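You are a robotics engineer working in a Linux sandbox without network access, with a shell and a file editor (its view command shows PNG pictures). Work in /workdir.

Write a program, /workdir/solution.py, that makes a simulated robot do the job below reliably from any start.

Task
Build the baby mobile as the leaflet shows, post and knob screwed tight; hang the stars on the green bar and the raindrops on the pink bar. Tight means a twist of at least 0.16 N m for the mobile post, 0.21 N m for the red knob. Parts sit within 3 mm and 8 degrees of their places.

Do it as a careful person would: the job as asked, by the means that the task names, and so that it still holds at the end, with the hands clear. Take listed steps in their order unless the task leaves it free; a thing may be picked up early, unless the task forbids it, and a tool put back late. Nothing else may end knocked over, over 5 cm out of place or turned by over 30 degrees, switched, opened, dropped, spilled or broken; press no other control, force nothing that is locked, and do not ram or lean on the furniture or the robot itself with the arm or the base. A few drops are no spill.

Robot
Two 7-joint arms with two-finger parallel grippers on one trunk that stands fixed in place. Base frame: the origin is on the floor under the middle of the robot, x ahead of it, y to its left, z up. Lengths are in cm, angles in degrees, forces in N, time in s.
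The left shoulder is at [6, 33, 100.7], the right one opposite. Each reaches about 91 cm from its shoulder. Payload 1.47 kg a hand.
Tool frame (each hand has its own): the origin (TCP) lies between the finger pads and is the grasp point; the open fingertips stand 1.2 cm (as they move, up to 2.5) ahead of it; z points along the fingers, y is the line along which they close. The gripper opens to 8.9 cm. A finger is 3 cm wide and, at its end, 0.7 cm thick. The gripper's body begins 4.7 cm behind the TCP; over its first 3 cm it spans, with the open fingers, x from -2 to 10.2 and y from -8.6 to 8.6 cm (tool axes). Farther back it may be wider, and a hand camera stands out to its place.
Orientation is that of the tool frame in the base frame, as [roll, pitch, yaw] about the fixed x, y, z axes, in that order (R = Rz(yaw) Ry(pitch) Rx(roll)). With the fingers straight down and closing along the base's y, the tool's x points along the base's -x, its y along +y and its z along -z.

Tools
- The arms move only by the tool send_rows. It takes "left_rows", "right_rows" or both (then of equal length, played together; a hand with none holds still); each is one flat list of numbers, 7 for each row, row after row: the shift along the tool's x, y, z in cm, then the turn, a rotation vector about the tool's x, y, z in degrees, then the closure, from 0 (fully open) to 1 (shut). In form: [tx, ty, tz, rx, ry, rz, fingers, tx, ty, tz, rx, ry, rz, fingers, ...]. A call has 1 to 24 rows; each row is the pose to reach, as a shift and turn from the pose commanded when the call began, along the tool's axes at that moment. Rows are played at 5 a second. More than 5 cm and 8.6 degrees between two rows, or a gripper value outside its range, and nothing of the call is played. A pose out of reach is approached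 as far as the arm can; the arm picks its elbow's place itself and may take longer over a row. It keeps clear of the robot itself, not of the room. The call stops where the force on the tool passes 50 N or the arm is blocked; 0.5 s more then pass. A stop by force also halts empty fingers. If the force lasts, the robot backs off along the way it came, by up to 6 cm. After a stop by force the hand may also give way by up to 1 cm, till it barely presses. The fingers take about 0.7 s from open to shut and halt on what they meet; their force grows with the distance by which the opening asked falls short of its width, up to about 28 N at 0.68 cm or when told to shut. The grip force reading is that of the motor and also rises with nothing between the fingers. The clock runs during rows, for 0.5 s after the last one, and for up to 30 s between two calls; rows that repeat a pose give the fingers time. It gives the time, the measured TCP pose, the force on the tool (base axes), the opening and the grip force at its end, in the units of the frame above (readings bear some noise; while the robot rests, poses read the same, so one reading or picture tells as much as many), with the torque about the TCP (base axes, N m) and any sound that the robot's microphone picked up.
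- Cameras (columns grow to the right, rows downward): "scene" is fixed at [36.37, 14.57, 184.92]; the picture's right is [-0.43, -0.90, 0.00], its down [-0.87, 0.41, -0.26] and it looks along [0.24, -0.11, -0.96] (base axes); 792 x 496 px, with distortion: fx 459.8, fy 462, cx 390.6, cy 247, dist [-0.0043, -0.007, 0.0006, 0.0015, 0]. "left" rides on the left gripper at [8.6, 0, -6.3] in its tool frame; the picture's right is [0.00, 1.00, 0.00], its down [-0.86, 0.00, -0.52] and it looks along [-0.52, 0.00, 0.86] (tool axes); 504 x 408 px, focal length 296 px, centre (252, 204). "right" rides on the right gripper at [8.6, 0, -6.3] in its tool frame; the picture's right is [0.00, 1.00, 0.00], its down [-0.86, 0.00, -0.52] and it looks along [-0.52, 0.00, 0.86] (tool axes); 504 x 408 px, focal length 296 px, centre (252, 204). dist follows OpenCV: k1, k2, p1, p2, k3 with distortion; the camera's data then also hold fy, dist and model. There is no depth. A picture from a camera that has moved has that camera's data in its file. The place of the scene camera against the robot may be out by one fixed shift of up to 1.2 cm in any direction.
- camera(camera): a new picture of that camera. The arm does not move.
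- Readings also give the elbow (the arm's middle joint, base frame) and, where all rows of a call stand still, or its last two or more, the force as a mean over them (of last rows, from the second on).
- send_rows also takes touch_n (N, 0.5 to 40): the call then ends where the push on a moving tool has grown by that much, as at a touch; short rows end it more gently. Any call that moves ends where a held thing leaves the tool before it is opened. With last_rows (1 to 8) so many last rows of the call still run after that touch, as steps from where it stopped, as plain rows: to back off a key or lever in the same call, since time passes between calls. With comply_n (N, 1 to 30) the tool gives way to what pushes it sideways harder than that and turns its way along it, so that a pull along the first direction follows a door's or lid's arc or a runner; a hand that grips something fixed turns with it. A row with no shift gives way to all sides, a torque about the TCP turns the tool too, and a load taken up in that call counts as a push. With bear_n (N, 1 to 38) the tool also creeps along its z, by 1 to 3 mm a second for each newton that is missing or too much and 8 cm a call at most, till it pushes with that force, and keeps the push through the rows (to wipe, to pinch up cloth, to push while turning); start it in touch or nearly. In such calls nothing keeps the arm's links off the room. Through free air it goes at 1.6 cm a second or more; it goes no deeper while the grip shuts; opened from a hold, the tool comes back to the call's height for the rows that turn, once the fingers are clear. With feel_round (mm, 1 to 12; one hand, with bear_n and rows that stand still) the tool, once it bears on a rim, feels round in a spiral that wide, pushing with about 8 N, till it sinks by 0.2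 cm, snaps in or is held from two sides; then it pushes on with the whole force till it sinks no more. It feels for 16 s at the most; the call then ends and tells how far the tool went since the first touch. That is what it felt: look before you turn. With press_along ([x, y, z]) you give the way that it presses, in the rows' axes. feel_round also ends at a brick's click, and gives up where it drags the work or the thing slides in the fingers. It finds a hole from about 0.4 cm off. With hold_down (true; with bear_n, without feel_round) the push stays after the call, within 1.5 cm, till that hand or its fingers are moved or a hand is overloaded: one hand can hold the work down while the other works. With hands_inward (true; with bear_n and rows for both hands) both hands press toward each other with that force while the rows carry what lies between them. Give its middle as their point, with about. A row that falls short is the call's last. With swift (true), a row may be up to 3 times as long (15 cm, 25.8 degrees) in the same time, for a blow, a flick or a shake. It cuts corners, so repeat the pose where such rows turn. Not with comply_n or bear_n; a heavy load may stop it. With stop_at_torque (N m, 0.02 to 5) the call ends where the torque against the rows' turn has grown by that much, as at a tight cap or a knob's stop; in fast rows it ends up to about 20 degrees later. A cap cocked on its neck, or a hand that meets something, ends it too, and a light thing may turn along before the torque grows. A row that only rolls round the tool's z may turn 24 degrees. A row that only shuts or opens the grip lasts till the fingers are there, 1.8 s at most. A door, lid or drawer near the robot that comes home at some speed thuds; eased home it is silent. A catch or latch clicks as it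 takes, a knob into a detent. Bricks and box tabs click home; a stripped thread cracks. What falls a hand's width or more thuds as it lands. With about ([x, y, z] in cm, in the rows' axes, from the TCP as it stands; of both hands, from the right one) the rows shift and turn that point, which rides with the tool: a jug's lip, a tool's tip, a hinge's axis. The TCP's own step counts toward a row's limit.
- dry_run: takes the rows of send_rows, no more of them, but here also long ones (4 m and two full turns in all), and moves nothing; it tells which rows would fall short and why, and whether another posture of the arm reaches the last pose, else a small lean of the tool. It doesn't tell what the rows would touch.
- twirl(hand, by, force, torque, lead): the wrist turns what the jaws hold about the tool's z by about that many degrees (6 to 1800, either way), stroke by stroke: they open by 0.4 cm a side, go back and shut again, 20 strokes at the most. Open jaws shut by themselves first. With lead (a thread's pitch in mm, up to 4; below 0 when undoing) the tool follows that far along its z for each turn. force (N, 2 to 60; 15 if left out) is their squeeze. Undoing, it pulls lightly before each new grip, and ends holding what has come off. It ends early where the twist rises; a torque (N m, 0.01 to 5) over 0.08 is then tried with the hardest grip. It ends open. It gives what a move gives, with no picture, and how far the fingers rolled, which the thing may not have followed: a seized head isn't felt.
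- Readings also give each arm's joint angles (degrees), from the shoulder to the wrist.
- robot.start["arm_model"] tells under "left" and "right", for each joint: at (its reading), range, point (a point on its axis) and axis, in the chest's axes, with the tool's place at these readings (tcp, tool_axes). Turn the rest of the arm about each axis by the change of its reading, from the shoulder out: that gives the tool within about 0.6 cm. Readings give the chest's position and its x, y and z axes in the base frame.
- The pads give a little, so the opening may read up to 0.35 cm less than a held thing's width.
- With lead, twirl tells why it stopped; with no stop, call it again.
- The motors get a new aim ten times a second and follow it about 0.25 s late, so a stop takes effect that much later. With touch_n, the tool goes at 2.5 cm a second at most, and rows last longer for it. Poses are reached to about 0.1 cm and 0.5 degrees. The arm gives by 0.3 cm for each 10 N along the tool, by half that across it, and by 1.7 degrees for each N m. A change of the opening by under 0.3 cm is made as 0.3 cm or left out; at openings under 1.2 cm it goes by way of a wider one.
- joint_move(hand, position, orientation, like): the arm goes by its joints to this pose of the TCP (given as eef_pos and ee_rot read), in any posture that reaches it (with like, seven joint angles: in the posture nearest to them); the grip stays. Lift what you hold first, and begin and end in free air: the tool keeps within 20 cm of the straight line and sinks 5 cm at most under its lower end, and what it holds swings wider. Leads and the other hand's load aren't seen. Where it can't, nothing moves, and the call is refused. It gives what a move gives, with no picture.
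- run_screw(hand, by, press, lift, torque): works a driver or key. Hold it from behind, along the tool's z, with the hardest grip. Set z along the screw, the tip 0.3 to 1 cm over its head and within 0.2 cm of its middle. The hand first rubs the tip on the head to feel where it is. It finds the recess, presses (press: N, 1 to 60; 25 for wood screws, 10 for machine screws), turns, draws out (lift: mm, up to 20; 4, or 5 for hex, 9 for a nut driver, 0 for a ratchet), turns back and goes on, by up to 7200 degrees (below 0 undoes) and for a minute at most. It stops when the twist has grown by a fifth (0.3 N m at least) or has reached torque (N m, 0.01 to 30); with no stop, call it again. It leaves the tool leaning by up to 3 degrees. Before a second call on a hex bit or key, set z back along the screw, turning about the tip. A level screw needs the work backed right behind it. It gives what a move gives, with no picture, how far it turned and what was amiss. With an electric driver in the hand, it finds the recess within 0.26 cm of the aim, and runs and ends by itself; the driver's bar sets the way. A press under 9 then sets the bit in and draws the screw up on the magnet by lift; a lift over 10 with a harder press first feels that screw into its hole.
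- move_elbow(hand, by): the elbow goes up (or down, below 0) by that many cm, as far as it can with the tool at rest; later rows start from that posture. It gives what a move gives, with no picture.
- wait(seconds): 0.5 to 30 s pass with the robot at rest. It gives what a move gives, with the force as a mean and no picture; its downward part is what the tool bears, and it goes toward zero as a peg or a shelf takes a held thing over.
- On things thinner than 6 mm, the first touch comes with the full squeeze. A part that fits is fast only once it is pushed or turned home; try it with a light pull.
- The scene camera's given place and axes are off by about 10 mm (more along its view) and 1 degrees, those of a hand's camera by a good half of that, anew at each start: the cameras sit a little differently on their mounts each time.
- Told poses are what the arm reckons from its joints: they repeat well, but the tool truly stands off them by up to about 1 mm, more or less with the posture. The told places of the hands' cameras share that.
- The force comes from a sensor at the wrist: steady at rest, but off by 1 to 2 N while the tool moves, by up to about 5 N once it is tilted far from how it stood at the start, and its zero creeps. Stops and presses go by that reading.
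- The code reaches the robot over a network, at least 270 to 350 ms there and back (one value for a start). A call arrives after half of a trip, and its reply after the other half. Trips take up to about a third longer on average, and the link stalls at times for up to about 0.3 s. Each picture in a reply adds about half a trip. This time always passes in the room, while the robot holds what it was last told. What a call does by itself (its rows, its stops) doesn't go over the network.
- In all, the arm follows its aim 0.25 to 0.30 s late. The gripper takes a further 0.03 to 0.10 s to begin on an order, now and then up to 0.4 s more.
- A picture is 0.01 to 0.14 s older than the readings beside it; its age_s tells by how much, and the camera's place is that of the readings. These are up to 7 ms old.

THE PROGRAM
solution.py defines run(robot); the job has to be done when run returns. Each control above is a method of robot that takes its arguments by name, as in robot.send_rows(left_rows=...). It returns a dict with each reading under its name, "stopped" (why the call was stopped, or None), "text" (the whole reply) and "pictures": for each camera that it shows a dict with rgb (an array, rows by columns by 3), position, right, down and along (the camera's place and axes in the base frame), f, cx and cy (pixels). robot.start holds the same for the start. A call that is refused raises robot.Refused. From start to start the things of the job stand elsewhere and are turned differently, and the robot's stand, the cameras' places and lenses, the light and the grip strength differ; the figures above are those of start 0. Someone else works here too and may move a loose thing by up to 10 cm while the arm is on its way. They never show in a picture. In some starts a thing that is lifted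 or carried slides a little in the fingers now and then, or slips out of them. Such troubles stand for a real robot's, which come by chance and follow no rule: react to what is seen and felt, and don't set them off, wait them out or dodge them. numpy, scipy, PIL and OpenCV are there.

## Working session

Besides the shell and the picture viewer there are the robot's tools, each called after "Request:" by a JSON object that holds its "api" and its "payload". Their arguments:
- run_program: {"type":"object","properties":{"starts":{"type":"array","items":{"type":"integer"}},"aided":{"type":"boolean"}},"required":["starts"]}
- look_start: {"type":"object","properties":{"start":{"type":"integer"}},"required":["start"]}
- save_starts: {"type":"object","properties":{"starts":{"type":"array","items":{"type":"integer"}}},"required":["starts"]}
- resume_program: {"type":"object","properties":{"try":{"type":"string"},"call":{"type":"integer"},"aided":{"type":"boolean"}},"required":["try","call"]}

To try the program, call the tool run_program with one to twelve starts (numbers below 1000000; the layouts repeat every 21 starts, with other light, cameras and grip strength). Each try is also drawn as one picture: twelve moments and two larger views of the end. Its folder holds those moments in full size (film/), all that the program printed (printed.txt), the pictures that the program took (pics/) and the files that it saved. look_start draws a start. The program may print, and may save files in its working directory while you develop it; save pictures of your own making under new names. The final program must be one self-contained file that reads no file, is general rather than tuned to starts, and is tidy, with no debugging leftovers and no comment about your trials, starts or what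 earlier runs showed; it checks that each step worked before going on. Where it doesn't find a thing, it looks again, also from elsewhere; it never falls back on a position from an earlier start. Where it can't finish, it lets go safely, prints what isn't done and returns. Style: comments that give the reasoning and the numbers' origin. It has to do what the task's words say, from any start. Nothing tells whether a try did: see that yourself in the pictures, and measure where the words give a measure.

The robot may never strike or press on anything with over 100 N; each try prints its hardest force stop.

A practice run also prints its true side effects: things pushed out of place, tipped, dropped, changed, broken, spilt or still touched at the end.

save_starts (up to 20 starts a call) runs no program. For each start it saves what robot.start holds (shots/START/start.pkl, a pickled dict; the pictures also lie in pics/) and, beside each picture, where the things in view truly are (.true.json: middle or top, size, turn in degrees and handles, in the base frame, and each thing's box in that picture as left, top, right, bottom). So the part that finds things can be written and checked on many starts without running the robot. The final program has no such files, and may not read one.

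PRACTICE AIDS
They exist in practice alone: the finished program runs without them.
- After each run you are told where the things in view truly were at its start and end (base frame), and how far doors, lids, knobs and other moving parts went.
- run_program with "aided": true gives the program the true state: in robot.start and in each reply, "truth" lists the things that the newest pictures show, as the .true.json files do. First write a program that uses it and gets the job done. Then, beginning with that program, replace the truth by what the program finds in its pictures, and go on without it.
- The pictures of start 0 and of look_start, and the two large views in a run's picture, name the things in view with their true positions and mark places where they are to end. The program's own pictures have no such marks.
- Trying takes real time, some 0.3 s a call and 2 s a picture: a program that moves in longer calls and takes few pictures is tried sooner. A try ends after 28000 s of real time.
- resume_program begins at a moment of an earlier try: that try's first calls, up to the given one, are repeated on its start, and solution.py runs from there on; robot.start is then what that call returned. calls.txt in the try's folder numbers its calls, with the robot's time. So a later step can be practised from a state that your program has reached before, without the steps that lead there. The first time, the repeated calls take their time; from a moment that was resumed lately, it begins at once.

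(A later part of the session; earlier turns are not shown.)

```bash
cd /workdir; cat m/4_bench.py
```

```text
# ---------------------------------------------------------------- knowing where things are

SPOTS = grid(115, 0.6)[in_work_area(grid(115, 0.6))] + TABLE * Z
CLOSE = 0.55  # the share of an outline that has to lie on edges for a fit to be believed


class Bench:
    """The two arms, and what is known about the things on the table."""

    def __init__(self, robot):
        self.robot = robot
        self.arms = [Arm(robot, 'left'), Arm(robot, 'right')]
        self.scene_camera = Camera(robot.start['pictures']['scene'])
        self.leaflet, self.mobile = Body('leaflet', LEAFLET), Body('foot', FOOT)
        self.post, self.drum, self.knob = Body('post', POST), Body('drum', DRUM), Body('knob', KNOB)
        self.green, self.pink = Body('green bar', GREEN), Body('pink bar', PINK)
        # Large things come first, so that small ones are not sought in their colours.
        self.bodies = [self.leaflet, self.mobile, self.green, self.pink, self.post,
                       Body('star', STAR), Body('star', STAR), Body('raindrop', RAINDROP),
                       Body('raindrop', RAINDROP), self.knob, self.drum]
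        self.table = None

    def others(self, *bodies):
        return [b for b in self.bodies if b.pose is not None and not b.holder and b not in bodies]

    def hiding(self, body):
        """All that may hide the body from a hand's camera."""
        return self.others(body) + [a.held for a in self.arms if a.held and a.held is not body]

    def off_table(self, points):
        """How far points are outside the part of the table that is known to be there."""
        return (points[..., :2] @ self.table[:, :2].T + self.table[:, 2]).max(-1)

    def nearest_arm(self, point):
        return min(self.arms, key=lambda arm: level_distance(arm.chain.shoulder, point))

    # ------------------------------------------------------------ going places

    def go(self, arm, goal):
        """Moves an arm clear of everything, once the other one is out of its way."""
        for other in self.arms:
            if other is not arm:
                self.park(other)
        self.travel(arm, goal)

    def travel(self, arm, goal):
        # A part that is dropped beyond the table's edge is lost for good.
        rows = arm.route(goal, Room(self.others()),
                         lambda points: np.maximum(self.off_table(points), 0).sum(1))
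        if rows is None:
            arm.missed.append(goal)
            raise Trouble(f'the {arm.side} arm has no free way')
        arm.play(rows)
        if abs(arm.joints[2]) > 25:  # the elbow has swung out on the way
            arm.read(self.robot.move_elbow(hand=arm.side, by=15))

    def park(self, arm):
        if not arm.parked:
            self.travel(arm, arm.parking)
            arm.park()

    # ------------------------------------------------------------ looking

    def scene(self):
        return View(self.robot.camera(camera='scene')['pictures']['scene'], self.scene_camera)

    def sought(self, body, views, others, near=None, reach=15):
        """The best Fit of the body near a point or anywhere, or None."""
        spots = SPOTS if near is None else SPOTS[level_distance(SPOTS, near) < reach]
        if body is not self.mobile:
            if self.mobile.pose is not None:  # it may have fallen on the foot
                spots = spots + np.outer(level_distance(spots, place(self.mobile.pose)) < 6.5, 2.4 * Z)
            return locate(body, views, others, spots)
        result = locate(Body('foot', FOOT), views, others, spots)
        if result is None or body.shape is FOOT:
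            return result
        return self.turned(shift(place(result.body.pose) - place(body.pose)) @ body.pose, views, others)

    def turned(self, pose, views, others):
        """The best Fit of the mobile at this place, whichever way its bars point by now."""
        yaws = [0] if self.green in self.bodies else range(-90, 90, 15)
        return max((fit([self.mobile.at(each)], [STANDING], views, others, (2, 1, 0.5, 0.15))[0]
                    for each in pose @ turns(Z, yaws)), key=lambda each: each.worth)

    def believe(self, body, result, sure=True):
        """Takes over a fitted pose: for sure if the edges support it, else only as a hint."""
        if result is None or sure and result.support < CLOSE:
            return False
        body.pose, body.sure = result.body.pose, sure
        if body is self.mobile:
            body.pose = frame(Z, body.pose[:3, 0], place(body.pose) * (X + Y) + TABLE * Z)
        return True

    def survey(self):
        """Finds everything, and learns how the three cameras really sit."""
        for arm in self.arms:
            arm.park()
            arm.fingers(OPEN)
        scene = self.scene()
        for body in self.bodies:
            self.believe(body, self.sought(body, [scene], self.others(body)), sure=False)
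        views = [view for arm in self.arms for view in self.calibrate(arm)]
        for body in self.bodies[1:]:
            near = None if body.pose is None else body.middle
            nearest = views if near is None else sorted(
                views, key=lambda view: level_distance(place(view.tool), near))[:4]
            seen = [b for b in self.others(body) if b.sure or b is self.leaflet]
            self.believe(body, self.sought(body, nearest, seen, near, 7))
        seen = [body for body in self.bodies if body.sure]
        if len(seen) < 5:
            raise Trouble('too few parts are in sight')
        fit(seen, [FIXED] * len(seen), [scene], (), (4, 3, 2, 1.2, 0.6, 0.3), self.scene_camera)
        if not any(self.believe(self.leaflet, self.sought(self.leaflet, each, seen), sure=False)
                   for each in ([scene], views)):
            raise Trouble('the leaflet is not in sight')
        base = carry(self.leaflet.pose, np.array([(x, y, 0) for x in (-19, 19) for y in (2, 17)]))
        self.table = table_sides(scene, np.vstack([base, *(body.middle for body in seen)]))

    def calibrate(self, arm):
        """Four views from one spot, a quarter roll apart.

        The camera's error turns with the hand while the parts stay put, so the fit can tell the
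        two apart. The fingers, whose place is known, tie the camera to the tool.
        """
        middles = np.array([b.middle for b in self.others(self.leaflet)] + [65 * X])
        out = middles[np.argsort(level_distance(middles, arm.chain.shoulder))[:5]].mean(0)
        out = (out - arm.chain.shoulder) * (X + Y)
        spot = arm.chain.shoulder * (X + Y) + unit(out) * min(norm(out), 56) + (TABLE + 24) * Z
        self.go(arm, arm.upright(spot, -135))
        views = [arm.look()]
        for _ in range(3):
            arm.roll_to(arm.pose @ turn(90 * Z), 90)
            views.append(arm.look())
        fingers, bare = views[0].fingers, [view.without_fingers() for view in views]
        fit(fingers, [FIXED] * 2, bare, (), (1.6, 1.2, 0.6, 0.3, 0.15), arm.camera)
        seen = []
        for body in self.others(self.leaflet):
            result = self.sought(body, views, seen + [b for b in self.others() if b is self.leaflet],
                                 body.middle, 7)
            seen += [result.body] if result else []
        slacks = [LEANING if body.shape is POST else LYING for body in seen]
        fit(seen + fingers, slacks + [FIXED] * 2, bare, camera=arm.camera)
        return views

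    def refresh(self, view, *apart):
        """Checks that the things in view are where they were; someone may have moved one."""
        for body in self.others(*apart):
            if not view.inside(view.project(body.middle[None]))[0]:
                continue
            result, = fit([body], [LEVEL], [view], self.hiding(body), (0.6, 0.3, 0.15))
            if result.support > CLOSE or result.bad < 40 or body is self.leaflet:
                continue
            if not self.believe(body, self.sought(body, [view], self.hiding(body), body.middle)):
                self.believe(body, self.sought(body, [self.scene()], self.others(body), body.middle),
                             sure=False)

    def sight(self, body, views):
        """Measures a loose body in close views; it is sought round its place if it is not there."""
        result = refit(body, views, self.hiding(body))
        if result.support < 0.8:  # it may even have moved between the views
            again = self.sought(body, views[-1:], self.hiding(body), body.middle)
            if again and again.support > result.support + 0.1:
                result = again
        if not self.believe(body, result):
            body.sure = False
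            raise Trouble(f'the {body.name} is not where it was')

    def inspect(self, point):
        """Views of the point from two sides, by the nearer hand."""
        arm = self.nearest_arm(point)
        out = unit((point - arm.chain.shoulder) * (X + Y))
        ways = np.vstack([frame(out * np.sin(tilt) - Z * np.cos(tilt), out) @ turns(Z, range(0, 360, 30))
                          for tilt in np.radians((0, 20, 40))])
        rays = carry(ways @ arm.camera.told, np.outer((28, 36, 48), Z))
        poses = (shift(point - rays) @ ways[:, None]).reshape(-1, 4, 4)
        lines = point - place(poses @ arm.camera.told)
        # While the place of the post or of the mobile is in doubt, the hand stays above their height.
        lowest = TABLE + (12 if self.post.sure and self.mobile.sure else 31)
        free = (Room(self.others()).hand_gap(poses, arm.gap) > 3) & (place(poses)[:, 2] > lowest)
        prices = np.where(free, arm.strain(poses) + norm(lines) / 15, np.inf)
        views = []
        for _ in range(2):
            best = prices.argmin()
            if prices[best] < np.inf:
                self.go(arm, poses[best])
                views.append(arm.look())
                prices += 3 * ramp(angle_between(lines, lines[best]), 45, 0)
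        return views

    def find(self, body):
        """Looks from the scene camera, where the body was last, then all over the table."""
        for arm in self.arms:
            self.park(arm)
        hint = self.sought(body, [self.scene()], self.others(body))
        points = [b.middle for b in (hint and hint.body, body) if b and b.pose is not None]
        points = [point * (X + Y) + TABLE * Z for point in points]
        self.believe(body, hint, sure=False)
        points += [spot for spot in grid(100, 25) + TABLE * Z if self.off_table(spot) < 12]
        for point in points:
            views = self.inspect(point)
            others = self.others(body)
            results = [self.sought(body, views, others)] if views else []
            if views and level_distance(point, place(self.mobile.pose)) < 25:
                results += self.perched(body, views)
            if self.believe(body, max(filter(None, results), key=lambda r: r.worth, default=None)):
                return
        raise Trouble(f'the {body.name} is nowhere to be seen')

    def perched(self, body, views):
        """Fits of the body on the mobile, where it may have landed on or over its place."""
        yaws = range(-90, 90, 15) if body in (self.green, self.pink) else [0]
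        return [fit([body.at(self.mobile.pose @ shift(height * Z) @ seat @ yaw)], [LEANING], views,
                    self.others(body))[0]
                for seat in PLACES.get(body.shape, ()) for height in (0, 1.2) for yaw in turns(Z, yaws)]
```

```bash
cd /workdir; cat m/5_handle.py
```

```text
# ---------------------------------------------------------------- taking and putting down

BACK = 5.0      # the straight way of the empty hand to and from a part
LIFT = 5.0 * Z  # the straight way of a part from and to the table
NEAR = 61.0     # within this distance of its shoulder a hand works upright over the mobile
FLOOR = 0.24    # the least height of the fingers over the table

# A place for a part in the mobile's frame, the way to it from free air, and its price.
Goal = namedtuple('Goal', 'seat entry price')
# What a part is fetched for. Screws have to be held from above, on their axis.
Errand = namedtuple('Errand', 'arms goals screw')


def usable(arm, room, pose, entry, holds, enough=np.inf):
    """The holds that work for a part at this pose, with what they cost there.

    The hand has to fit round the part, come and go along its own axis, and take the part along
    the entry. The cheapest holds are checked first, until there are enough.
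    """
    tools = pose @ holds.poses
    prices = np.full(holds.count, np.inf)
    for width in np.unique(holds.widths):
        balls = np.vstack([hand_balls(width), hand_balls(width + SPARE)])
        same = np.flatnonzero(holds.widths == width)
        lowest = (tools[same, 2, :3] @ balls[:, :3].T - balls[:, 3]).min(1) + tools[same, 2, 3]
        prices[same[lowest > TABLE + FLOOR]] = 0
    for stations in (tools, tools @ shift(-BACK * Z), shift(entry) @ tools):
        left = prices < np.inf
        prices[left] = np.maximum(prices[left], arm.strain(stations[left]) if left.any() else 0)
    # A camera below the fingers looks up, away from the table and its plain background.
    holds = holds.dearer(prices + 2 * ramp(tools[:, 2, 0], -0.2, -0.8))
    prices = np.full(holds.count, np.inf)
    for first in range(0, holds.count, 200):
        batch = holds.where(slice(first, first + 200))
        tools = pose @ batch.poses
        gaps = room.gap(*arm.chain.links(arm.chain.solve(tools)[0])) - 1.5
        for width in np.unique(batch.widths):
            same = batch.widths == width
            for share in (0, 0.5, 1):
                empty, loaded = tools[same] @ shift(-share * BACK * Z), shift(share * entry) @ tools[same]
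                gaps[same] = np.min([gaps[same], room.hand_gap(empty, width + SPARE, False),
                                     room.hand_gap(loaded, width, False)], 0)
        prices[first:first + 200] = np.where(gaps > 0.35, 2.5 * ramp(gaps, 2, 0.35) ** 2, np.inf)
        if np.isfinite(prices).sum() >= enough:
            break
    return holds.dearer(prices)


def on_axis(holds):
    """The holds from above whose TCP is on the part's axis, as nearly as a real grip gets."""
    return holds.where((holds.poses[:, 2, 2] < -0.99) & (norm(place(holds.poses)[:, :2]) < 0.55))


def cheapest(options):
    """The option whose last item, a Holds, has the lowest price; None if all are empty."""
    return min((option for option in options if option[-1].count),
               key=lambda option: option[-1].prices[0], default=None)


class Handling(Bench):
    """Gets parts into a hand in the way that their next step needs."""

    def builder(self):
        """The arm that stacks and screws: the one on the side where those parts lie."""
        parts = [b.middle for b in self.others(self.leaflet) if b.shape not in (STAR, RAINDROP)]
        return self.nearest_arm(np.mean(parts, 0))

    def way_out(self, body):
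        """How a loose part leaves its place: up, or off the peg that it hangs on."""
        if body.pose[2, 3] < TABLE + 15:
            return LIFT * (body is not self.mobile)
        if body.shape in (STAR, RAINDROP):
            return 4 * unit((place(body.pose) - place(self.mobile.pose)) * (X + Y))
        return (TABLE + 28 - body.pose[2, 3]) * Z

    def ways_to_take(self, arm, body, room, holds):
        """Those of the holds that work where the body lies; if it is in a hand, the one it has."""
        if not body.holder:
            return usable(arm, room, body.pose, self.way_out(body), holds)
        own = Holds(inverse(body.pose)[None], np.array([arm.gap]), np.zeros(1))
        return own.where(np.array([body.holder is arm]))

    def plan(self, body, errand, room, mobile=None):
        """The cheapest (arm, goal, holds) that gets the body to a goal in one go, or None."""
        pose = (mobile or self.mobile).pose
        suitable = on_axis if errand.screw else lambda holds: holds
        options = []
        for arm in errand.arms:
            holds = suitable(self.ways_to_take(arm, body, room, suitable(holds_of(body.shape))))
            options += [(arm, goal, usable(arm, room, pose @ goal.seat, pose[:3, :3] @ goal.entry,
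                                           holds.dearer(goal.price), 60)) for goal in errand.goals]
        return cheapest(options)

    def fetch(self, body, errand):
        """Gets the body into a hand that can take it to a goal; returns that arm and goal."""
        for _ in range(12):
            if not body.holder and not body.sure:
                self.find(body)
            firm = not body.holder or body.sure and self.check_grip(body.holder, body.holder.look())
            plan = firm and self.plan(body, errand, Room(self.others(body)))
            if not plan:
                self.move_aside(body, errand)
            elif body.holder:
                return plan[:2]
            else:
                self.take(plan[0], body, plan[2])
        raise Trouble(f'there is no way to hold the {body.name}')

    def take(self, arm, body, wanted):
        """Looks from afar and from near, grips the body by one of the holds, and lifts it."""
        holds, views = wanted, []
        for back in (14, BACK, BACK, BACK, BACK):
            station = body.pose @ holds.poses[:1] @ shift(-back * Z)
            if back > BACK and (arm.strain(station) > 3 or Room(self.others()).hand_gap(station, OPEN) < 2):
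                continue
            arm.fingers(holds.widths[0] + SPARE)
            self.go(arm, station[0])
            views = views[-1:] + [arm.look()]
            self.sight(body, views)
            self.refresh(views[-1], body)
            holds = self.ways_to_take(arm, body, Room(self.others(body)), wanted)
            if not holds.count:
                raise Trouble(f'the {body.name} cannot be taken as planned')
            steps = inverse(arm.pose) @ body.pose @ holds.poses @ shift(-BACK * Z)
            astray = norm(place(steps)) / 1.5 + norm(rotation_vector(steps)) / 12
            best = (holds.prices + 0.3 * astray).argmin()
            holds = holds.where([best])
            if astray[best] < 1.5:
                break
        else:
            raise Trouble(f'the {body.name} does not stay put')
        grasp, width, way_out = body.pose @ holds.poses[0], holds.widths[0], self.way_out(body)
        arm.fingers(width + SPARE)
        arm.line(grasp @ shift(-(BACK - 1) * Z))
        arm.approach(grasp)
        if not arm.grip(width):
            body.sure = False
            raise Trouble(f'the fingers did not get the {body.name}')
        # The pads centre the part and square it up; along them it stays where it lay.
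        short = inverse(arm.pose) @ grasp
        body.pose = shift(place(short) * (X + Z)) @ turn(rotation_vector(short) * Y) @ inverse(holds.poses[0])
        body.holder, arm.held = arm, body
        result, = fit([body], [GRIPPED], [arm.look()], self.others())
        arm.first_seen = result.body.pose if result.support > CLOSE else body.pose
        arm.gripped = body.pose = body.pose if alike(body.pose, arm.first_seen, 0.4, 4) else arm.first_seen
        arm.line(shift(way_out) @ arm.pose, 1.5)

    def check_grip(self, arm, view):
        """Measures how the part sits between the pads, since it may have slid or swung.

        One view from so near is off by up to 2 mm, but always alike: only the change since the
        first view of this grip counts.
        """
        body, others = arm.held, self.others()
        result, = fit([body.at(arm.first_seen)], [GRIPPED], [view], others)
        if result.support < 0.8:
            slides = itertools.product((-1, 0, 1), (0, 1), (-25, 0, 25))
            poses = [shift((x, 0, z)) @ swing(body.pose, 2 * Z, angle * Y) for x, z, angle in slides]
            result = max((result, *(fit([body.at(pose)], [GRIPPED], [view], others)[0] for pose in poses)),
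                         key=lambda each: each.worth)
        if not self.believe(body, result):
            return False
        # A shift along the line of sight hardly shows, and the fit wanders by 5 mm that way.
        sight, change = unit(place(body.pose) - place(view.camera.told)), place(body.pose - arm.first_seen)
        still = alike(shift(-0.85 * sight * (sight @ change)) @ body.pose, arm.first_seen, 0.14, 2.6)
        body.pose = arm.gripped if still else body.pose @ inverse(arm.first_seen) @ arm.gripped
        return True

    def release(self, arm):
        """Lets go and backs off; returns a view of what was let go."""
        arm.unload()
        arm.let_go(BACK)
        return arm.look()

    def free_places(self, body, user, room, site):
        """(price, pose) of places on the table that suit the user's arm, cheapest first."""
        here = carry(body.holder.pose, body.middle[None])[0] if body.holder else body.middle
        spots = grid(100, 2.5) + TABLE * Z
        spots = spots[self.off_table(spots) < -3]
        prices = (0.3 * np.maximum(np.abs(level_distance(spots, user.chain.shoulder) - 52) - 7, 0)
                  + 0.02 * level_distance(spots, here)
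                  + 4 * ramp(level_distance(spots, site), 26, 10)    # the hand needs room there
                  + 2 * ramp(self.off_table(spots), -10, -3))         # it may be nudged, or roll
        spots, prices = spots[prices < prices.min() + 8], prices[prices < prices.min() + 8]
        core, found = 0.6 * body.shape.corners + 0.4 * body.shape.centre, []
        for number, rest in enumerate(body.shape.rests):
            for yaw in turns(Z, range(0, 360, 30)):
                poses = shift(spots) @ yaw @ rest
                gaps = room.body_gap(poses, body.shape, False)
                total = prices + 4 * number + 3 * ramp(gaps, 4, 1.5)
                good = np.flatnonzero((gaps > 1.5) & (self.off_table(carry(poses, core)).max(1) < -1))
                good = good[np.argsort(total[good])]
                good = good[np.sort(thin(spots[good], 7))[:8]]
                found += zip(total[good], poses[good])
        return sorted(found, key=lambda each: each[0])

    def move_aside(self, body, errand, coming=()):
        """Puts the body where the errand can be done from, or else at least somewhere better.

        coming: bodies that stand for room that will be needed later; the last is the mobile.
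        """
        room, later = Room(self.others(body)), Room([*self.others(body), *coming])
        ways = {arm: self.ways_to_take(arm, body, room, holds_of(body.shape)) for arm in self.arms}
        if not any(holds.count for holds in ways.values()):
            return self.free(body)
        site = place((self.mobile, *coming)[-1].pose)
        user = min(errand.arms, key=lambda arm: level_distance(arm.chain.shoulder, site))
        options = []
        for price, pose in self.free_places(body, user, later, site):
            option = cheapest((arm, pose, usable(arm, room, pose, LIFT, holds.dearer(price), 60))
                              for arm, holds in ways.items())
            options += [option] if option else []
            if len(options) == 30:
                break
        if not options:
            if body.holder:
                raise Trouble(f'there is no place for the {body.name}')
            return self.free(body)

        def serves(option):
            there = Body(body.name, body.shape, option[1])
            return self.plan(there, errand, later) if errand.goals else self.handy(there, errand.arms, later)

        options.sort(key=lambda option: option[2].prices[0])
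        arm, pose, holds = next(filter(serves, options), options[0])
        if not body.holder:
            self.take(arm, body, holds)
        self.set_down(arm, pose)

    def handy(self, body, arms, room):
        """Whether one of the arms can take the body without much strain."""
        holds = holds_of(body.shape)
        return any((usable(arm, room, body.pose, LIFT, holds, 1).prices < 6).any() for arm in arms)

    def set_down(self, arm, pose):
        body = arm.held
        self.go(arm, shift(LIFT) @ pose @ inverse(body.pose))
        view = arm.look()
        self.check_grip(arm, view)
        self.refresh(view)
        if Room(self.others()).body_gap(pose[None], body.shape, False) < 0.7:
            raise Trouble(f'the place for the {body.name} is taken')
        goal = pose @ inverse(body.pose)
        arm.line(shift(1.0 * Z) @ goal, 1.5)
        if not arm.feel(shift(-0.8 * Z) @ goal, 0.12):
            raise Trouble(f'the {body.name} did not meet the table')
        view = self.release(arm)
        body.pose = pose
        self.sight(body, [view])

    def free(self, body):
        """Helps a part that no hand can take: by a push, or by taking a neighbour away."""
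        room, shoulder = Room(self.others(body)), self.nearest_arm(body.middle).chain.shoulder
        offsets = []
        for offset in carry(turns(Z, range(0, 360, 20)), np.outer((2.5, 5), X)).reshape(-1, 3):
            poses = shift(np.linspace(0 * offset, offset, 6)) @ body.pose
            gaps, there = room.body_gap(poses, body.shape, False), body.at(poses[-1])
            before, after = (max(level_distance(b.middle, shoulder), NEAR) for b in (body, there))
            if (gaps.min() > min(gaps[0], 1) - 0.2
                    and self.off_table(there.middle) < max(self.off_table(body.middle), -2)):
                gain = before - after + gaps[-1] - gaps[0] + 6 * self.handy(there, self.arms, room)
                offsets += [(gain, offset)] if gain > 1.5 else []
        for _, offset in sorted(offsets, key=lambda each: -each[0]):
            ways = [way for arm in self.arms for way in self.ways_to_push(arm, body, offset, room)]
            if ways:
                return self.push(body, *min(ways, key=lambda way: way[0])[1:])
        own = Room([body])
        near = [b for b in self.others(body, self.leaflet, self.mobile)
                if own.body_gap(b.pose[None], b.shape, False)[0] < Room.FAR
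                and self.handy(b, self.arms, Room(self.others(b)))]
        if not near:
            raise Trouble(f'the {body.name} is out of reach')
        neighbour = min(near, key=lambda b: level_distance(b.middle, shoulder))
        lane = shift(np.outer((0, 5, 10), unit((shoulder - body.middle) * (X + Y)))) @ body.pose
        return self.clear_away(neighbour, [body.at(pose) for pose in lane], self.mobile.pose)

    def ways_to_push(self, arm, body, offset, room):
        """(price, arm, start, end) for the shut fingers to push the body by that offset."""
        own, tips, way = Room([body]), hand_balls(0), unit(offset)
        out, across = unit((body.middle - arm.chain.shoulder) * (X + Y)), np.cross(Z, way)
        breadth = np.ptp(carry(body.pose, body.shape.skin) @ across)
        for share, tilt, roll in itertools.product(
                (0, -0.3, 0.3) if breadth > 12 else (0,), np.radians((0, 15, 30, 42)), range(0, 360, 90)):
            tool = frame(out * np.sin(tilt) - Z * np.cos(tilt), way) @ turn(roll * Z)
            height = TABLE + 0.4 - (carry(tool, tips[:, :3])[:, 2] - tips[:, 3]).min()
            aim = (body.middle + share * breadth * across - fingertip(0) * tool[:3, 2]) * (X + Y) + height * Z
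            poses = shift(aim - np.outer(np.arange(body.shape.radius + 6, 0, -0.4), way)) @ tool
            free = np.minimum.accumulate(own.hand_gap(poses, 0, False)) > 1.0
            if free[0] and not free[-1]:
                start = poses[free.sum() - 1]
                path = shift([LIFT, *np.linspace(0 * way, offset + way, 5)]) @ start
                price = arm.strain(path).max() + 2 * abs(share)
                if price < np.inf and min(room.hand_gap(path, 0, False).min(),
                                          room.gap(*arm.chain.links(arm.chain.solve(path)[0])).min() - 1) > 0.5:
                    yield price, arm, start, path[-1]

    def push(self, body, arm, start, end):
        arm.fingers(0)
        self.go(arm, shift(LIFT) @ start)
        was = body.middle
        self.sight(body, [arm.look()])
        if level_distance(was, body.middle) < 0.7:
            arm.approach(start)
            arm.feel(end, 0.4, 8)
            way = place(arm.pose) - place(start)
            body.pose, body.sure = shift(0.8 * way * (X + Y)) @ body.pose, False
            arm.line(shift(-0.8 * unit(way)) @ arm.pose)
            arm.line(shift(LIFT) @ arm.pose)

    def clear_away(self, part, lane, site):
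        """Takes a part out of a lane of bodies, and away from the mobile that will stand at the site."""
        if not part.sure:
            self.find(part)
        user = self.nearest_arm(part.middle) if part.shape in (STAR, RAINDROP) else self.builder
        self.move_aside(part, Errand([user], [], False), [*lane, Body('mobile', ENVELOPE, site)])
```

```bash
cd /workdir; cat m/6_job.py
```

```text
# ---------------------------------------------------------------- building the mobile

# Each part's height over its seat when its hole first meets the stud below it.
MEETS = {POST: 1.3, DRUM: 5.8, GREEN: 2.8, PINK: 2.0, KNOB: 1.2}
PITCH = 0.125  # of both threads, as for M8
STIFF = 0.09   # a twist that tells of the seat; a running thread takes about 0.03 N m
ATTEMPTS = 10


def top_hold(shape):
    """The TCP's height on the axis of a screw, and the screw's width there."""
    holds = on_axis(holds_of(shape)).dearer(0)
    return holds.poses[0, 2, 3], holds.widths[0]


class Job(Handling):
    """The leaflet's steps. Each can be begun again from whatever a failed attempt has left."""

    def __init__(self, robot):
        super().__init__(robot)
        self.hung = {}  # ornament: seat

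    def add_to_mobile(self, part, seat, colour=None):
        self.mobile.shape = self.mobile.shape.plus(part.shape, seat, colour)
        self.bodies.remove(part)

    def remove_from_mobile(self, part):
        hung, self.hung = self.hung, {}
        self.mobile.shape = Shape('wood', [p for p in self.mobile.shape.pieces if p.colour != 'mask'])
        self.bodies += hung
        part.pose, part.sure = self.mobile.pose @ hung.pop(part), False
        for other, seat in hung.items():
            self.book(other, seat)

    def place_foot(self):
        """Slides the foot by its stud to where the builder can work upright over the mobile."""
        foot, shoulder = self.mobile, self.builder.chain.shoulder
        for _ in range(12):
            if not foot.sure:
                self.find(foot)
            here = place(foot.pose)
            if level_distance(here, shoulder) < NEAR + 2:
                return
            sites = grid(100, 1) + TABLE * Z
            sites = sites[(level_distance(sites, shoulder) < NEAR) & (self.off_table(sites) < -7.5)]
            lanes, parts = np.linspace(here + 0 * sites, sites, 15)[..., :2], self.others(foot)
            gaps = np.array([cKDTree(carry(b.pose, b.shape.skin)[:, :2]).query(lanes)[0] for b in parts]) - 7.55
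            # A part that lies close by the foot now is no hindrance if the foot leaves it behind.
            blocks = gaps.min(1) < np.minimum(0.8, gaps[:, 0] - 0.1)
            best = (level_distance(sites, here) / 5 + 4 * blocks.sum(0)
                    + (ramp(gaps[:, -1], 6, 0) * ~blocks).sum(0)).argmin()
            lane = shift(np.linspace(0 * here, sites[best] - here, 5)) @ foot.pose
            if blocks[:, best].any():
                self.clear_away(parts[blocks[:, best].argmax()], [foot.at(pose) for pose in lane], lane[-1])
            else:
                self.slide_foot(lane)
        raise Trouble('the foot stays out of reach')

    def make_room(self):
        """Moves the parts that the growing mobile would shut off."""
        for part in self.others(self.leaflet, self.mobile, self.post):
            for _ in range(6):
                room = Room(self.others(part) + [Body('mobile', ENVELOPE, self.mobile.pose)])
                if self.handy(part, self.arms, room):
                    break
                self.clear_away(part, [], self.mobile.pose)

    def slide_foot(self, lane):
        foot, room, options = self.mobile, Room(self.others(self.mobile)), []
        for arm in self.arms:
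            holds = holds_of(FOOT)
            for pose in lane[::2]:
                holds = usable(arm, room, pose, 0 * Z, holds)
            options.append((arm, holds))
        if not cheapest(options):
            raise Trouble('no hand reaches the stud of the foot')
        arm, holds = cheapest(options)
        self.take(arm, foot, holds)
        way = (place(lane[-1]) - place(arm.pose @ foot.pose)) * (X + Y)
        if norm(way - place(lane[-1]) + place(lane[0])) < 1:  # else it was moved, and the lane is void
            arm.feel(shift(way) @ arm.pose, 0.5, 12)
        self.sight(foot, [self.release(arm)])

    def sight_mobile(self, views):
        """Measures the mobile; it is sought round its place if it is not there."""
        mobile, hiding = self.mobile, self.hiding(self.mobile)
        result, = fit([mobile], [STANDING], views, hiding)
        if result.support < CLOSE:
            self.believe(mobile, self.sought(mobile, views[-1:], hiding, mobile.middle))
            raise Trouble('the mobile is not where it was')
        # A lean of the fit comes from the camera's error; the top, which is nearest, is what counts.
        top = mobile.shape.corners[:, 2].max() * Z
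        mobile.pose = frame(Z, result.body.pose[:3, 0], carry(result.body.pose, top[None])[0] - top)

    def bring(self, arm, goal):
        """Takes the held part to its way in, and measures both it and the mobile from there.

        The part hides its own place, so the hand looks from a little to each side. The post, wood
        like the foot, only stands out against the table.
        """
        self.mobile.pose[2, 3] = TABLE
        entry = self.mobile.pose[:3, :3] @ goal.entry
        station = shift(entry) @ self.mobile.pose @ goal.seat @ inverse(arm.held.pose)
        side = unit(np.cross(entry, place(station @ arm.camera.told) - place(station @ arm.held.pose)))
        room, views = Room(self.others()), []
        for sign in (1, -1):
            peeks = shift(np.outer((11, 8) * (arm.held is self.post) + (3.5, 2, 0), sign * side)) @ station
            free = (arm.strain(peeks) < 6) & (arm.clearance(room, peeks, arm.chain.solve(peeks)[0]) > 1)
            self.go(arm, peeks[free.argmax() if free.any() else -1])
            views.append(arm.look())
        if not self.check_grip(arm, views[-1]):
            raise Trouble(f'the {arm.held.name} sits oddly in the fingers')
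        self.sight_mobile(views)

    def over_seat(self, part, seat, height, offset=(0, 0, 0)):
        """The tool pose that holds the part at that height over its seat, off by (x, y, twist)."""
        x, y, twist = offset
        return shift((x, y, height)) @ self.mobile.pose @ seat @ turn(twist * Z) @ inverse(part.pose)

    def height_over(self, part, seat):
        pose = part.holder.pose @ part.pose if part.holder else part.pose
        return pose[2, 3] - (self.mobile.pose @ seat)[2, 3]

    def lower(self, arm, part, seat, home=0.3):
        """Lowers the part over the stud or the post till it rests less than home over its seat.

        The mobile tips at about 2 N sideways, so a part that catches is not rubbed about: it is
        lifted a little and tried again beside the spot that got it deepest so far.
        """
        level, best, misses = MEETS[part.shape], np.zeros(3), 0
        arm.line(self.over_seat(part, seat, level + 1), 1.5)
        while misses < 25:
            # A sunflower's seeds cover a disc evenly, from the middle outward.
            spread = 0.11 if level > MEETS[part.shape] - 0.5 else 0.04
            offset = best + spread * misses ** 0.5 * toward(137.5 * misses)
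            offset[2] += (part is self.pink) * 0.6 * (0, 1, -1)[misses % 3]
            arm.settle(self.over_seat(part, seat, level + 0.3, offset))
            if not arm.feel(self.over_seat(part, seat, level - 0.4, offset), 0.07, 2.5):
                if not arm.feel(self.over_seat(part, seat, -0.6, offset), 0.12, 2.5):
                    arm.line(self.over_seat(part, seat, MEETS[part.shape], offset), 1.5)
                    raise Trouble(f'the {part.name} met nothing')
            height = self.height_over(part, seat)
            if height < home:
                return
            if height < level - 0.3:
                level, best, misses = height, offset, 0
            else:
                misses += 1
        part.sure = False  # it may be held the wrong way round, so it is to be put down and taken anew
        raise Trouble(f'the {part.name} catches on the post')

    def misfit(self, part, seat, views, slack):
        """The part's pose in its seat's frame as the views show it, or None if it is not there.

        Mobile and part are fitted in the same views, so the camera's error drops out.
        """
        mobile, others = self.mobile, self.others(self.mobile, part)
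        whole = Body('mobile', mobile.shape.plus(part.shape, seat, 'mask'), mobile.pose)
        pose = fit([whole], [STANDING], views, others)[0].body.pose
        result, = fit([part.at(pose @ seat)], [slack], views, others + [mobile.at(pose)])
        return inverse(pose @ seat) @ result.body.pose if result.support > CLOSE else None

    def on_seat(self, part, seat, views):
        """The post centres a part, so only its height and its lean can be wrong."""
        error = self.misfit(part, seat, views, (0.03, 0.03, 1, 3, 3, 3))
        return error is not None and abs(error[2, 3]) < 0.3 and angle_between(error[:3, 2], Z) < 4

    def on_post(self, part, height):
        """Whether a loose part is round the mobile's axis, at most that high over its seat."""
        return (not part.holder and level_distance(place(part.pose), place(self.mobile.pose)) < 0.6
                and abs(self.height_over(part, PLACES[part.shape][0])) < height)

    def locate_both(self, part):
        for body in (self.mobile, part):
            if not body.sure and not body.holder:
                self.find(body)

    def stack(self, part):
        """Puts the drum or a bar over the post."""
        self.locate_both(part)
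        seat, entry = PLACES[part.shape][0], (MEETS[part.shape] + 1.5) * Z
        if self.on_post(part, 0.3) and (part is self.drum or part.pose[2, 2] > 0):
            views = self.inspect(part.middle)  # it has fallen into its place
        else:
            spins = turns(Z, (0, 180) if part is self.pink else range(0, 360, 30))
            goals = [Goal(seat @ spin, entry, (part is self.green) * self.crowding(spin)) for spin in spins]
            arm, goal = self.fetch(part, Errand([self.builder], goals, False))
            self.bring(arm, goal)
            self.lower(arm, part, goal.seat)
            views = [self.release(arm)]
        if part is self.green:  # from now on the green bar gives the mobile its heading
            self.mobile.pose = frame(Z, part.pose[:3, 0], place(self.mobile.pose))
        if not self.on_seat(part, seat, views):
            part.sure = False
            raise Trouble(f'the {part.name} is not on its seat')
        self.add_to_mobile(part, seat)

    def crowding(self, spin):
        """A price for pegs that would stand out over the parts that are stacked next."""
        pegs = carry(self.mobile.pose @ spin, 13.8 * np.array([X, Y, -X, -Y]))
        return sum(3 * ramp(level_distance(pegs, body.middle).min(), 12, 4)
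                   for body in (self.pink, self.knob) if body.pose is not None)

    # ------------------------------------------------------------ the two screws

    def screw(self, part, torque):
        self.locate_both(part)
        if not (self.on_post(part, MEETS[part.shape] - 0.35) and part.pose[2, 2] > 0.99):
            self.start_thread(part)
        self.tighten(part, torque)
        self.add_to_mobile(part, PLACES[part.shape][0])

    def start_thread(self, part):
        """Sets the post or the knob on its stud and turns it till the thread has taken it."""
        seat, meets = PLACES[part.shape][0], MEETS[part.shape]
        goals = [Goal(seat @ spin, (meets + 1.5) * Z, 0) for spin in SPINS[::3]]
        arm, goal = self.fetch(part, Errand([self.builder], goals, True))
        # The part is round, so the wrist may begin far back and have a long stroke before it.
        roll = -arm.outward * arm.chain.solve(self.over_seat(part, goal.seat, 0)[None])[0][0, 6]
        goal = goal._replace(seat=goal.seat @ turn((roll + 100) * Z))
        self.bring(arm, goal)
        self.lower(arm, part, goal.seat, meets - 0.4)
        stroke = [swing(arm.pose, place(self.mobile.pose), -angle * Z) for angle in range(8, 161, 8)]
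        arm.send(stroke, bear_n=5, press_along=(-arm.pose[2, :3]).tolist())
        if not -0.2 < self.height_over(part, seat) < meets - 0.35:
            raise Trouble(f'the thread did not take the {part.name}')
        arm.unload()
        arm.let_go(2.5)

    def hover(self, point, width):
        """Opens the builder's fingers over a point; views from opposite sides cancel each other's error."""
        arm = self.builder
        arm.fingers(width + SPARE)
        self.go(arm, arm.upright(point + 3.5 * Z, 40))
        views = [arm.look()]
        arm.roll_to(arm.pose @ turn(-180 * Z), -180)
        return views + [arm.look()]

    def tighten(self, part, torque):
        """Turns a screw, stroke by stroke, till the wrist has felt more than that twist."""
        arm, seat = self.builder, PLACES[part.shape][0]
        over, width = top_hold(part.shape)
        views = self.hover(place(part.pose) + over * Z, width)
        if not self.believe(part, fit([part], [UPRIGHT], views, self.hiding(part))[0]):
            part.sure = self.mobile.sure = False
            raise Trouble(f'the {part.name} is not where it was')
        self.mobile.pose[:2, 3] = carry(part.pose, over * Z[None])[0, :2]
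        height, rolled, twists = max(self.height_over(part, seat), 0), 0, []
        for _ in range(16):
            start = arm.upright(place(self.mobile.pose @ seat) + (over + height) * Z, -140)
            if rolled:
                arm.roll_to(start, -rolled)
            else:
                arm.approach(start)
            # A push keeps the foot from turning, but uses up some of the pads' hold; if the twist
            # falls short, more push and less are tried by turns.
            rolled, twist = self.stroke(part, (5, 8, 3)[len(twists) % 3], torque + 0.07)
            height = max(height - PITCH * rolled / 360, 0)
            twists += [twist] if twist > STIFF else []
            # The reading is good to 0.02 N m. A weak grip may not give all of the margin aimed at.
            if max(twists, default=0) > torque + (0.07 if len(twists) < 3 else 0.03):
                break
        else:
            raise Trouble(f'the {part.name} does not get tight')
        arm.let_go(BACK)
        views = self.hover(place(self.mobile.pose @ seat) + over * Z, width)
        if part is self.knob:  # the bars may have turned along
            self.believe(self.mobile, self.turned(self.mobile.pose, views, self.others(self.mobile)))
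        if not self.on_seat(part, seat, views):
            raise Trouble(f'the {part.name} is tight but not on its seat')

    def stroke(self, part, push, enough):
        """Grips a screw, turns it and lets go; returns the angle and the highest twist read.

        The pads slip at about 0.3 N m and would then roll the mobile sideways. So the hand turns
        fast only while the thread runs freely; else by steps of 4 degrees, each adding 0.06 N m.
        """
        arm, width = self.builder, top_hold(part.shape)[1]
        idle, weight, top = arm.torque[2], arm.force[2], arm.pose[2, 3]
        rolled, twists, steps = 0, [0], 4
        held = arm.grip(width)
        while held and rolled < (290 if steps else 230) and max(twists) < enough:
            before = arm.pose
            if steps:
                stopped = arm.send(before @ turns(Z, (2, 4)), bear_n=push)
                twists.append(arm.torque[2] - idle)
            else:
                stopped = arm.send(before @ turns(Z, (15, 30, 45, 60)), bear_n=push, stop_at_torque=STIFF)
            steps = 4 if stopped or arm.torque[2] - idle > STIFF else max(steps - 1, 0)
            rolled += rotation_vector(inverse(before) @ arm.pose)[2]
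            held = arm.gap > width - 0.5
            # Slipping pads also sink, and must not come to rub on the bar under the knob.
            if np.greater(twists, STIFF).sum() > 8 or top - arm.pose[2, 3] > 0.45:
                break
        if not held:
            part.sure = self.mobile.sure = False
            raise Trouble(f'the {part.name} is not between the fingers')
        # The arm has given 0.03 cm for each newton, and would lurch if let go under that load.
        arm.send([arm.pose @ shift(-0.03 * (arm.force[2] - weight) * Z)])
        arm.fingers(width + SPARE)
        return rolled, max(twists)

    # ------------------------------------------------------------ the ornaments

    def turn_mobile(self, angle):
        """Turns the whole mobile by its knob: clockwise, so that neither thread comes loose."""
        arm, (over, width) = self.builder, top_hold(KNOB)
        top = PLACES[KNOB][0] @ shift(over * Z)
        self.sight_mobile(self.hover(place(self.mobile.pose @ top), width))
        start = arm.upright(place(self.mobile.pose @ top), -angle / 2)
        arm.roll_to(shift(3.5 * Z) @ start, 140 - angle / 2)
        arm.approach(start)
        if not arm.grip(width):
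            self.mobile.sure = False
            raise Trouble('the fingers did not get the knob')
        # The foot would drag with as much twist as the pads hold, so it is lifted just clear.
        arm.line(shift(0.6 * Z) @ start, 0.15)
        # It starts and stops gently, so that the ornaments do not swing.
        ease = (1 - np.cos(np.linspace(0, np.pi, 25)[1:])) / 2
        arm.send(arm.pose @ turns(Z, angle * ease))
        arm.feel(start @ turn(angle * Z) @ shift(0.1 * Z), 0.1, 5)
        self.mobile.pose = self.mobile.pose @ turn(-angle * Z)
        arm.let_go(BACK)
        self.sight_mobile([arm.look()])

    def pegs(self, shape):
        """The goals for an ornament: its ring goes over a free peg's end bead, centred on the peg."""
        return [Goal(shift(PLAY * Z) @ seat, 4.5 * seat[:3, 2], 0) for seat in PLACES[shape]
                if not any(np.allclose(seat, taken) for taken in self.hung.values())]

    def choose_ornament(self, loose):
        """The one to hang next, and the angle by which the mobile has to be turned for it."""
        errand, options = Errand(self.arms, self.pegs(loose[0].shape), False), []
        for angle in range(0, 271, 30):
            mobile = self.mobile.at(self.mobile.pose @ turn(-angle * Z))
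            for part in loose:
                plan = self.plan(part, errand, Room(self.others(part, self.mobile) + [mobile]), mobile)
                if plan:
                    options.append((plan[2].prices[0] + 2.5 * (angle > 0) + angle / 200, part, angle))
        return min(options, key=lambda option: option[0], default=(0, loose[0], self.facing(errand)))[1:]

    def facing(self, errand):
        """The turn that points a free peg at the arm on the ornaments' side."""
        helper, = (arm for arm in self.arms if arm is not self.builder)
        wanted = heading(helper.chain.shoulder - place(self.mobile.pose))
        angle = min((heading((self.mobile.pose @ goal.seat)[:3, 2]) - wanted + 45) % 360 for goal in errand.goals)
        return 0 if angle < 90 else min(angle - 45, 270)

    def hang(self, shape):
        """Hangs one more ornament of this kind on its bar."""
        loose = [body for body in self.bodies if body.shape is shape]
        loose = [body for body in loose if body.holder] or loose
        for part in loose:
            self.locate_both(part)
        for part, goal in itertools.product(loose, self.pegs(shape)):
            seat = shift(-PLAY * Z) @ goal.seat
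            if not part.holder and norm(place(part.pose) - place(self.mobile.pose @ seat)) < 0.5:
                if self.hangs(part, seat, self.inspect(part.middle)):  # it has fallen into its place
                    return self.book(part, seat)
        part, angle = self.choose_ornament(loose)
        if angle and not part.holder:
            self.turn_mobile(angle)
        arm, goal = self.fetch(part, Errand(self.arms, self.pegs(shape), False))
        self.bring(arm, goal)
        seat, home = shift(-PLAY * Z) @ goal.seat, self.over_seat(part, goal.seat, 0)
        outside = shift(self.mobile.pose[:3, :3] @ goal.entry) @ home
        arm.settle(outside)
        if arm.feel(home, 0.2, 2):
            arm.line(outside, 1)
            raise Trouble(f'the {part.name} met the end of its peg')
        self.sight_mobile([arm.look()])
        arm.settle(self.over_seat(part, seat, 0.1))
        if not self.hangs(part, seat, [self.release(arm)]):
            part.sure = False
            raise Trouble(f'the {part.name} does not hang in its place')
        self.book(part, seat)

    def hangs(self, part, seat, views):
        """Whether it hangs near the middle of the free peg; gravity sees to the rest."""
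        error = self.misfit(part, seat, views, (0.5, 0.5, 0.3, 8, 8, 8))
        return error is not None and norm(error[:2, 3]) < 0.5 and abs(error[2, 3]) < 0.3

    def book(self, part, seat):
        # It may swing, so it is no guide to the mobile's pose; it only hides and hinders.
        self.hung[part] = seat
        self.add_to_mobile(part, seat, 'mask')

    def review(self):
        """Checks with the hands clear that nothing has been knocked off its peg meanwhile."""
        for arm in self.arms:
            self.park(arm)
        view = self.scene()
        for part, seat in list(self.hung.items()):
            pose = self.mobile.pose @ seat
            if view.sample(tint(part.shape.colour, view.rgb), carry(pose, part.shape.skin)).mean() > 0.3:
                continue
            self.remove_from_mobile(part)
            if self.hangs(part, seat, self.inspect(place(pose))):
                self.book(part, seat)
        while len(self.hung) < 4:
            self.hang(next(body.shape for body in self.bodies if body.shape in (STAR, RAINDROP)))
        for arm in self.arms:
            self.park(arm)

    # ------------------------------------------------------------ when an attempt fails

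    def attempt(self, step, *arguments):
        """Tries a step till it works; False if it never does."""
        for number in range(ATTEMPTS):
            if number % 3 == 2:  # what keeps failing may rest on a wrong belief
                for body in self.others():
                    body.sure = False
            try:
                step(*arguments)
                return True
            except (Trouble, self.robot.Refused) as trouble:
                print(f'Trying again, since {trouble}.')
            for arm in self.arms:
                with contextlib.suppress(Trouble, self.robot.Refused):
                    self.withdraw(arm)
        return False

    def withdraw(self, arm):
        """Gets a hand away from whatever it was at."""
        if arm.held is self.mobile:
            arm.unload()
        if arm.parked:
            return
        if not arm.held and arm.closure == 1:
            arm.fingers(arm.gap + SPARE)
        ways = [straight(arm.pose, shift(BACK * way) @ arm.pose, 1.0) for way in (Z, -arm.pose[:3, 2])]
        room = Room(self.others())
        best = max(ways if not arm.held else ways[:1],
                   key=lambda poses: arm.clearance(room, poses, np.tile(arm.joints, (len(poses), 1))).mean())
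        arm.feel(best[-1], 0.5, 6)

    def give_up(self):
        """Puts down what is held and takes the hands away."""
        for arm in self.arms:
            with contextlib.suppress(Trouble, self.robot.Refused):
                if arm.held:
                    self.move_aside(arm.held, Errand([arm], [], False))
                self.park(arm)


def run(robot):
    job = Job(robot)
    steps = [('finding the parts', job.survey), ('placing the foot', job.place_foot),
             ('making room', job.make_room),
             ('screwing the post tight', job.screw, job.post, 0.16),
             ('stacking the drum', job.stack, job.drum),
             ('stacking the green bar', job.stack, job.green),
             ('stacking the pink bar', job.stack, job.pink),
             ('screwing the knob tight', job.screw, job.knob, 0.21),
             ('hanging the first star', job.hang, STAR), ('hanging the second star', job.hang, STAR),
             ('hanging the first raindrop', job.hang, RAINDROP),
             ('hanging the second raindrop', job.hang, RAINDROP), ('the last check', job.review)]
    for number, (name, *step) in enumerate(steps):
        if not job.attempt(*step):
            job.give_up()
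            print('Not done:', ', '.join(name for name, *_ in steps[number:]) + '.')
            return
        print(f'Done: {name}.')
```

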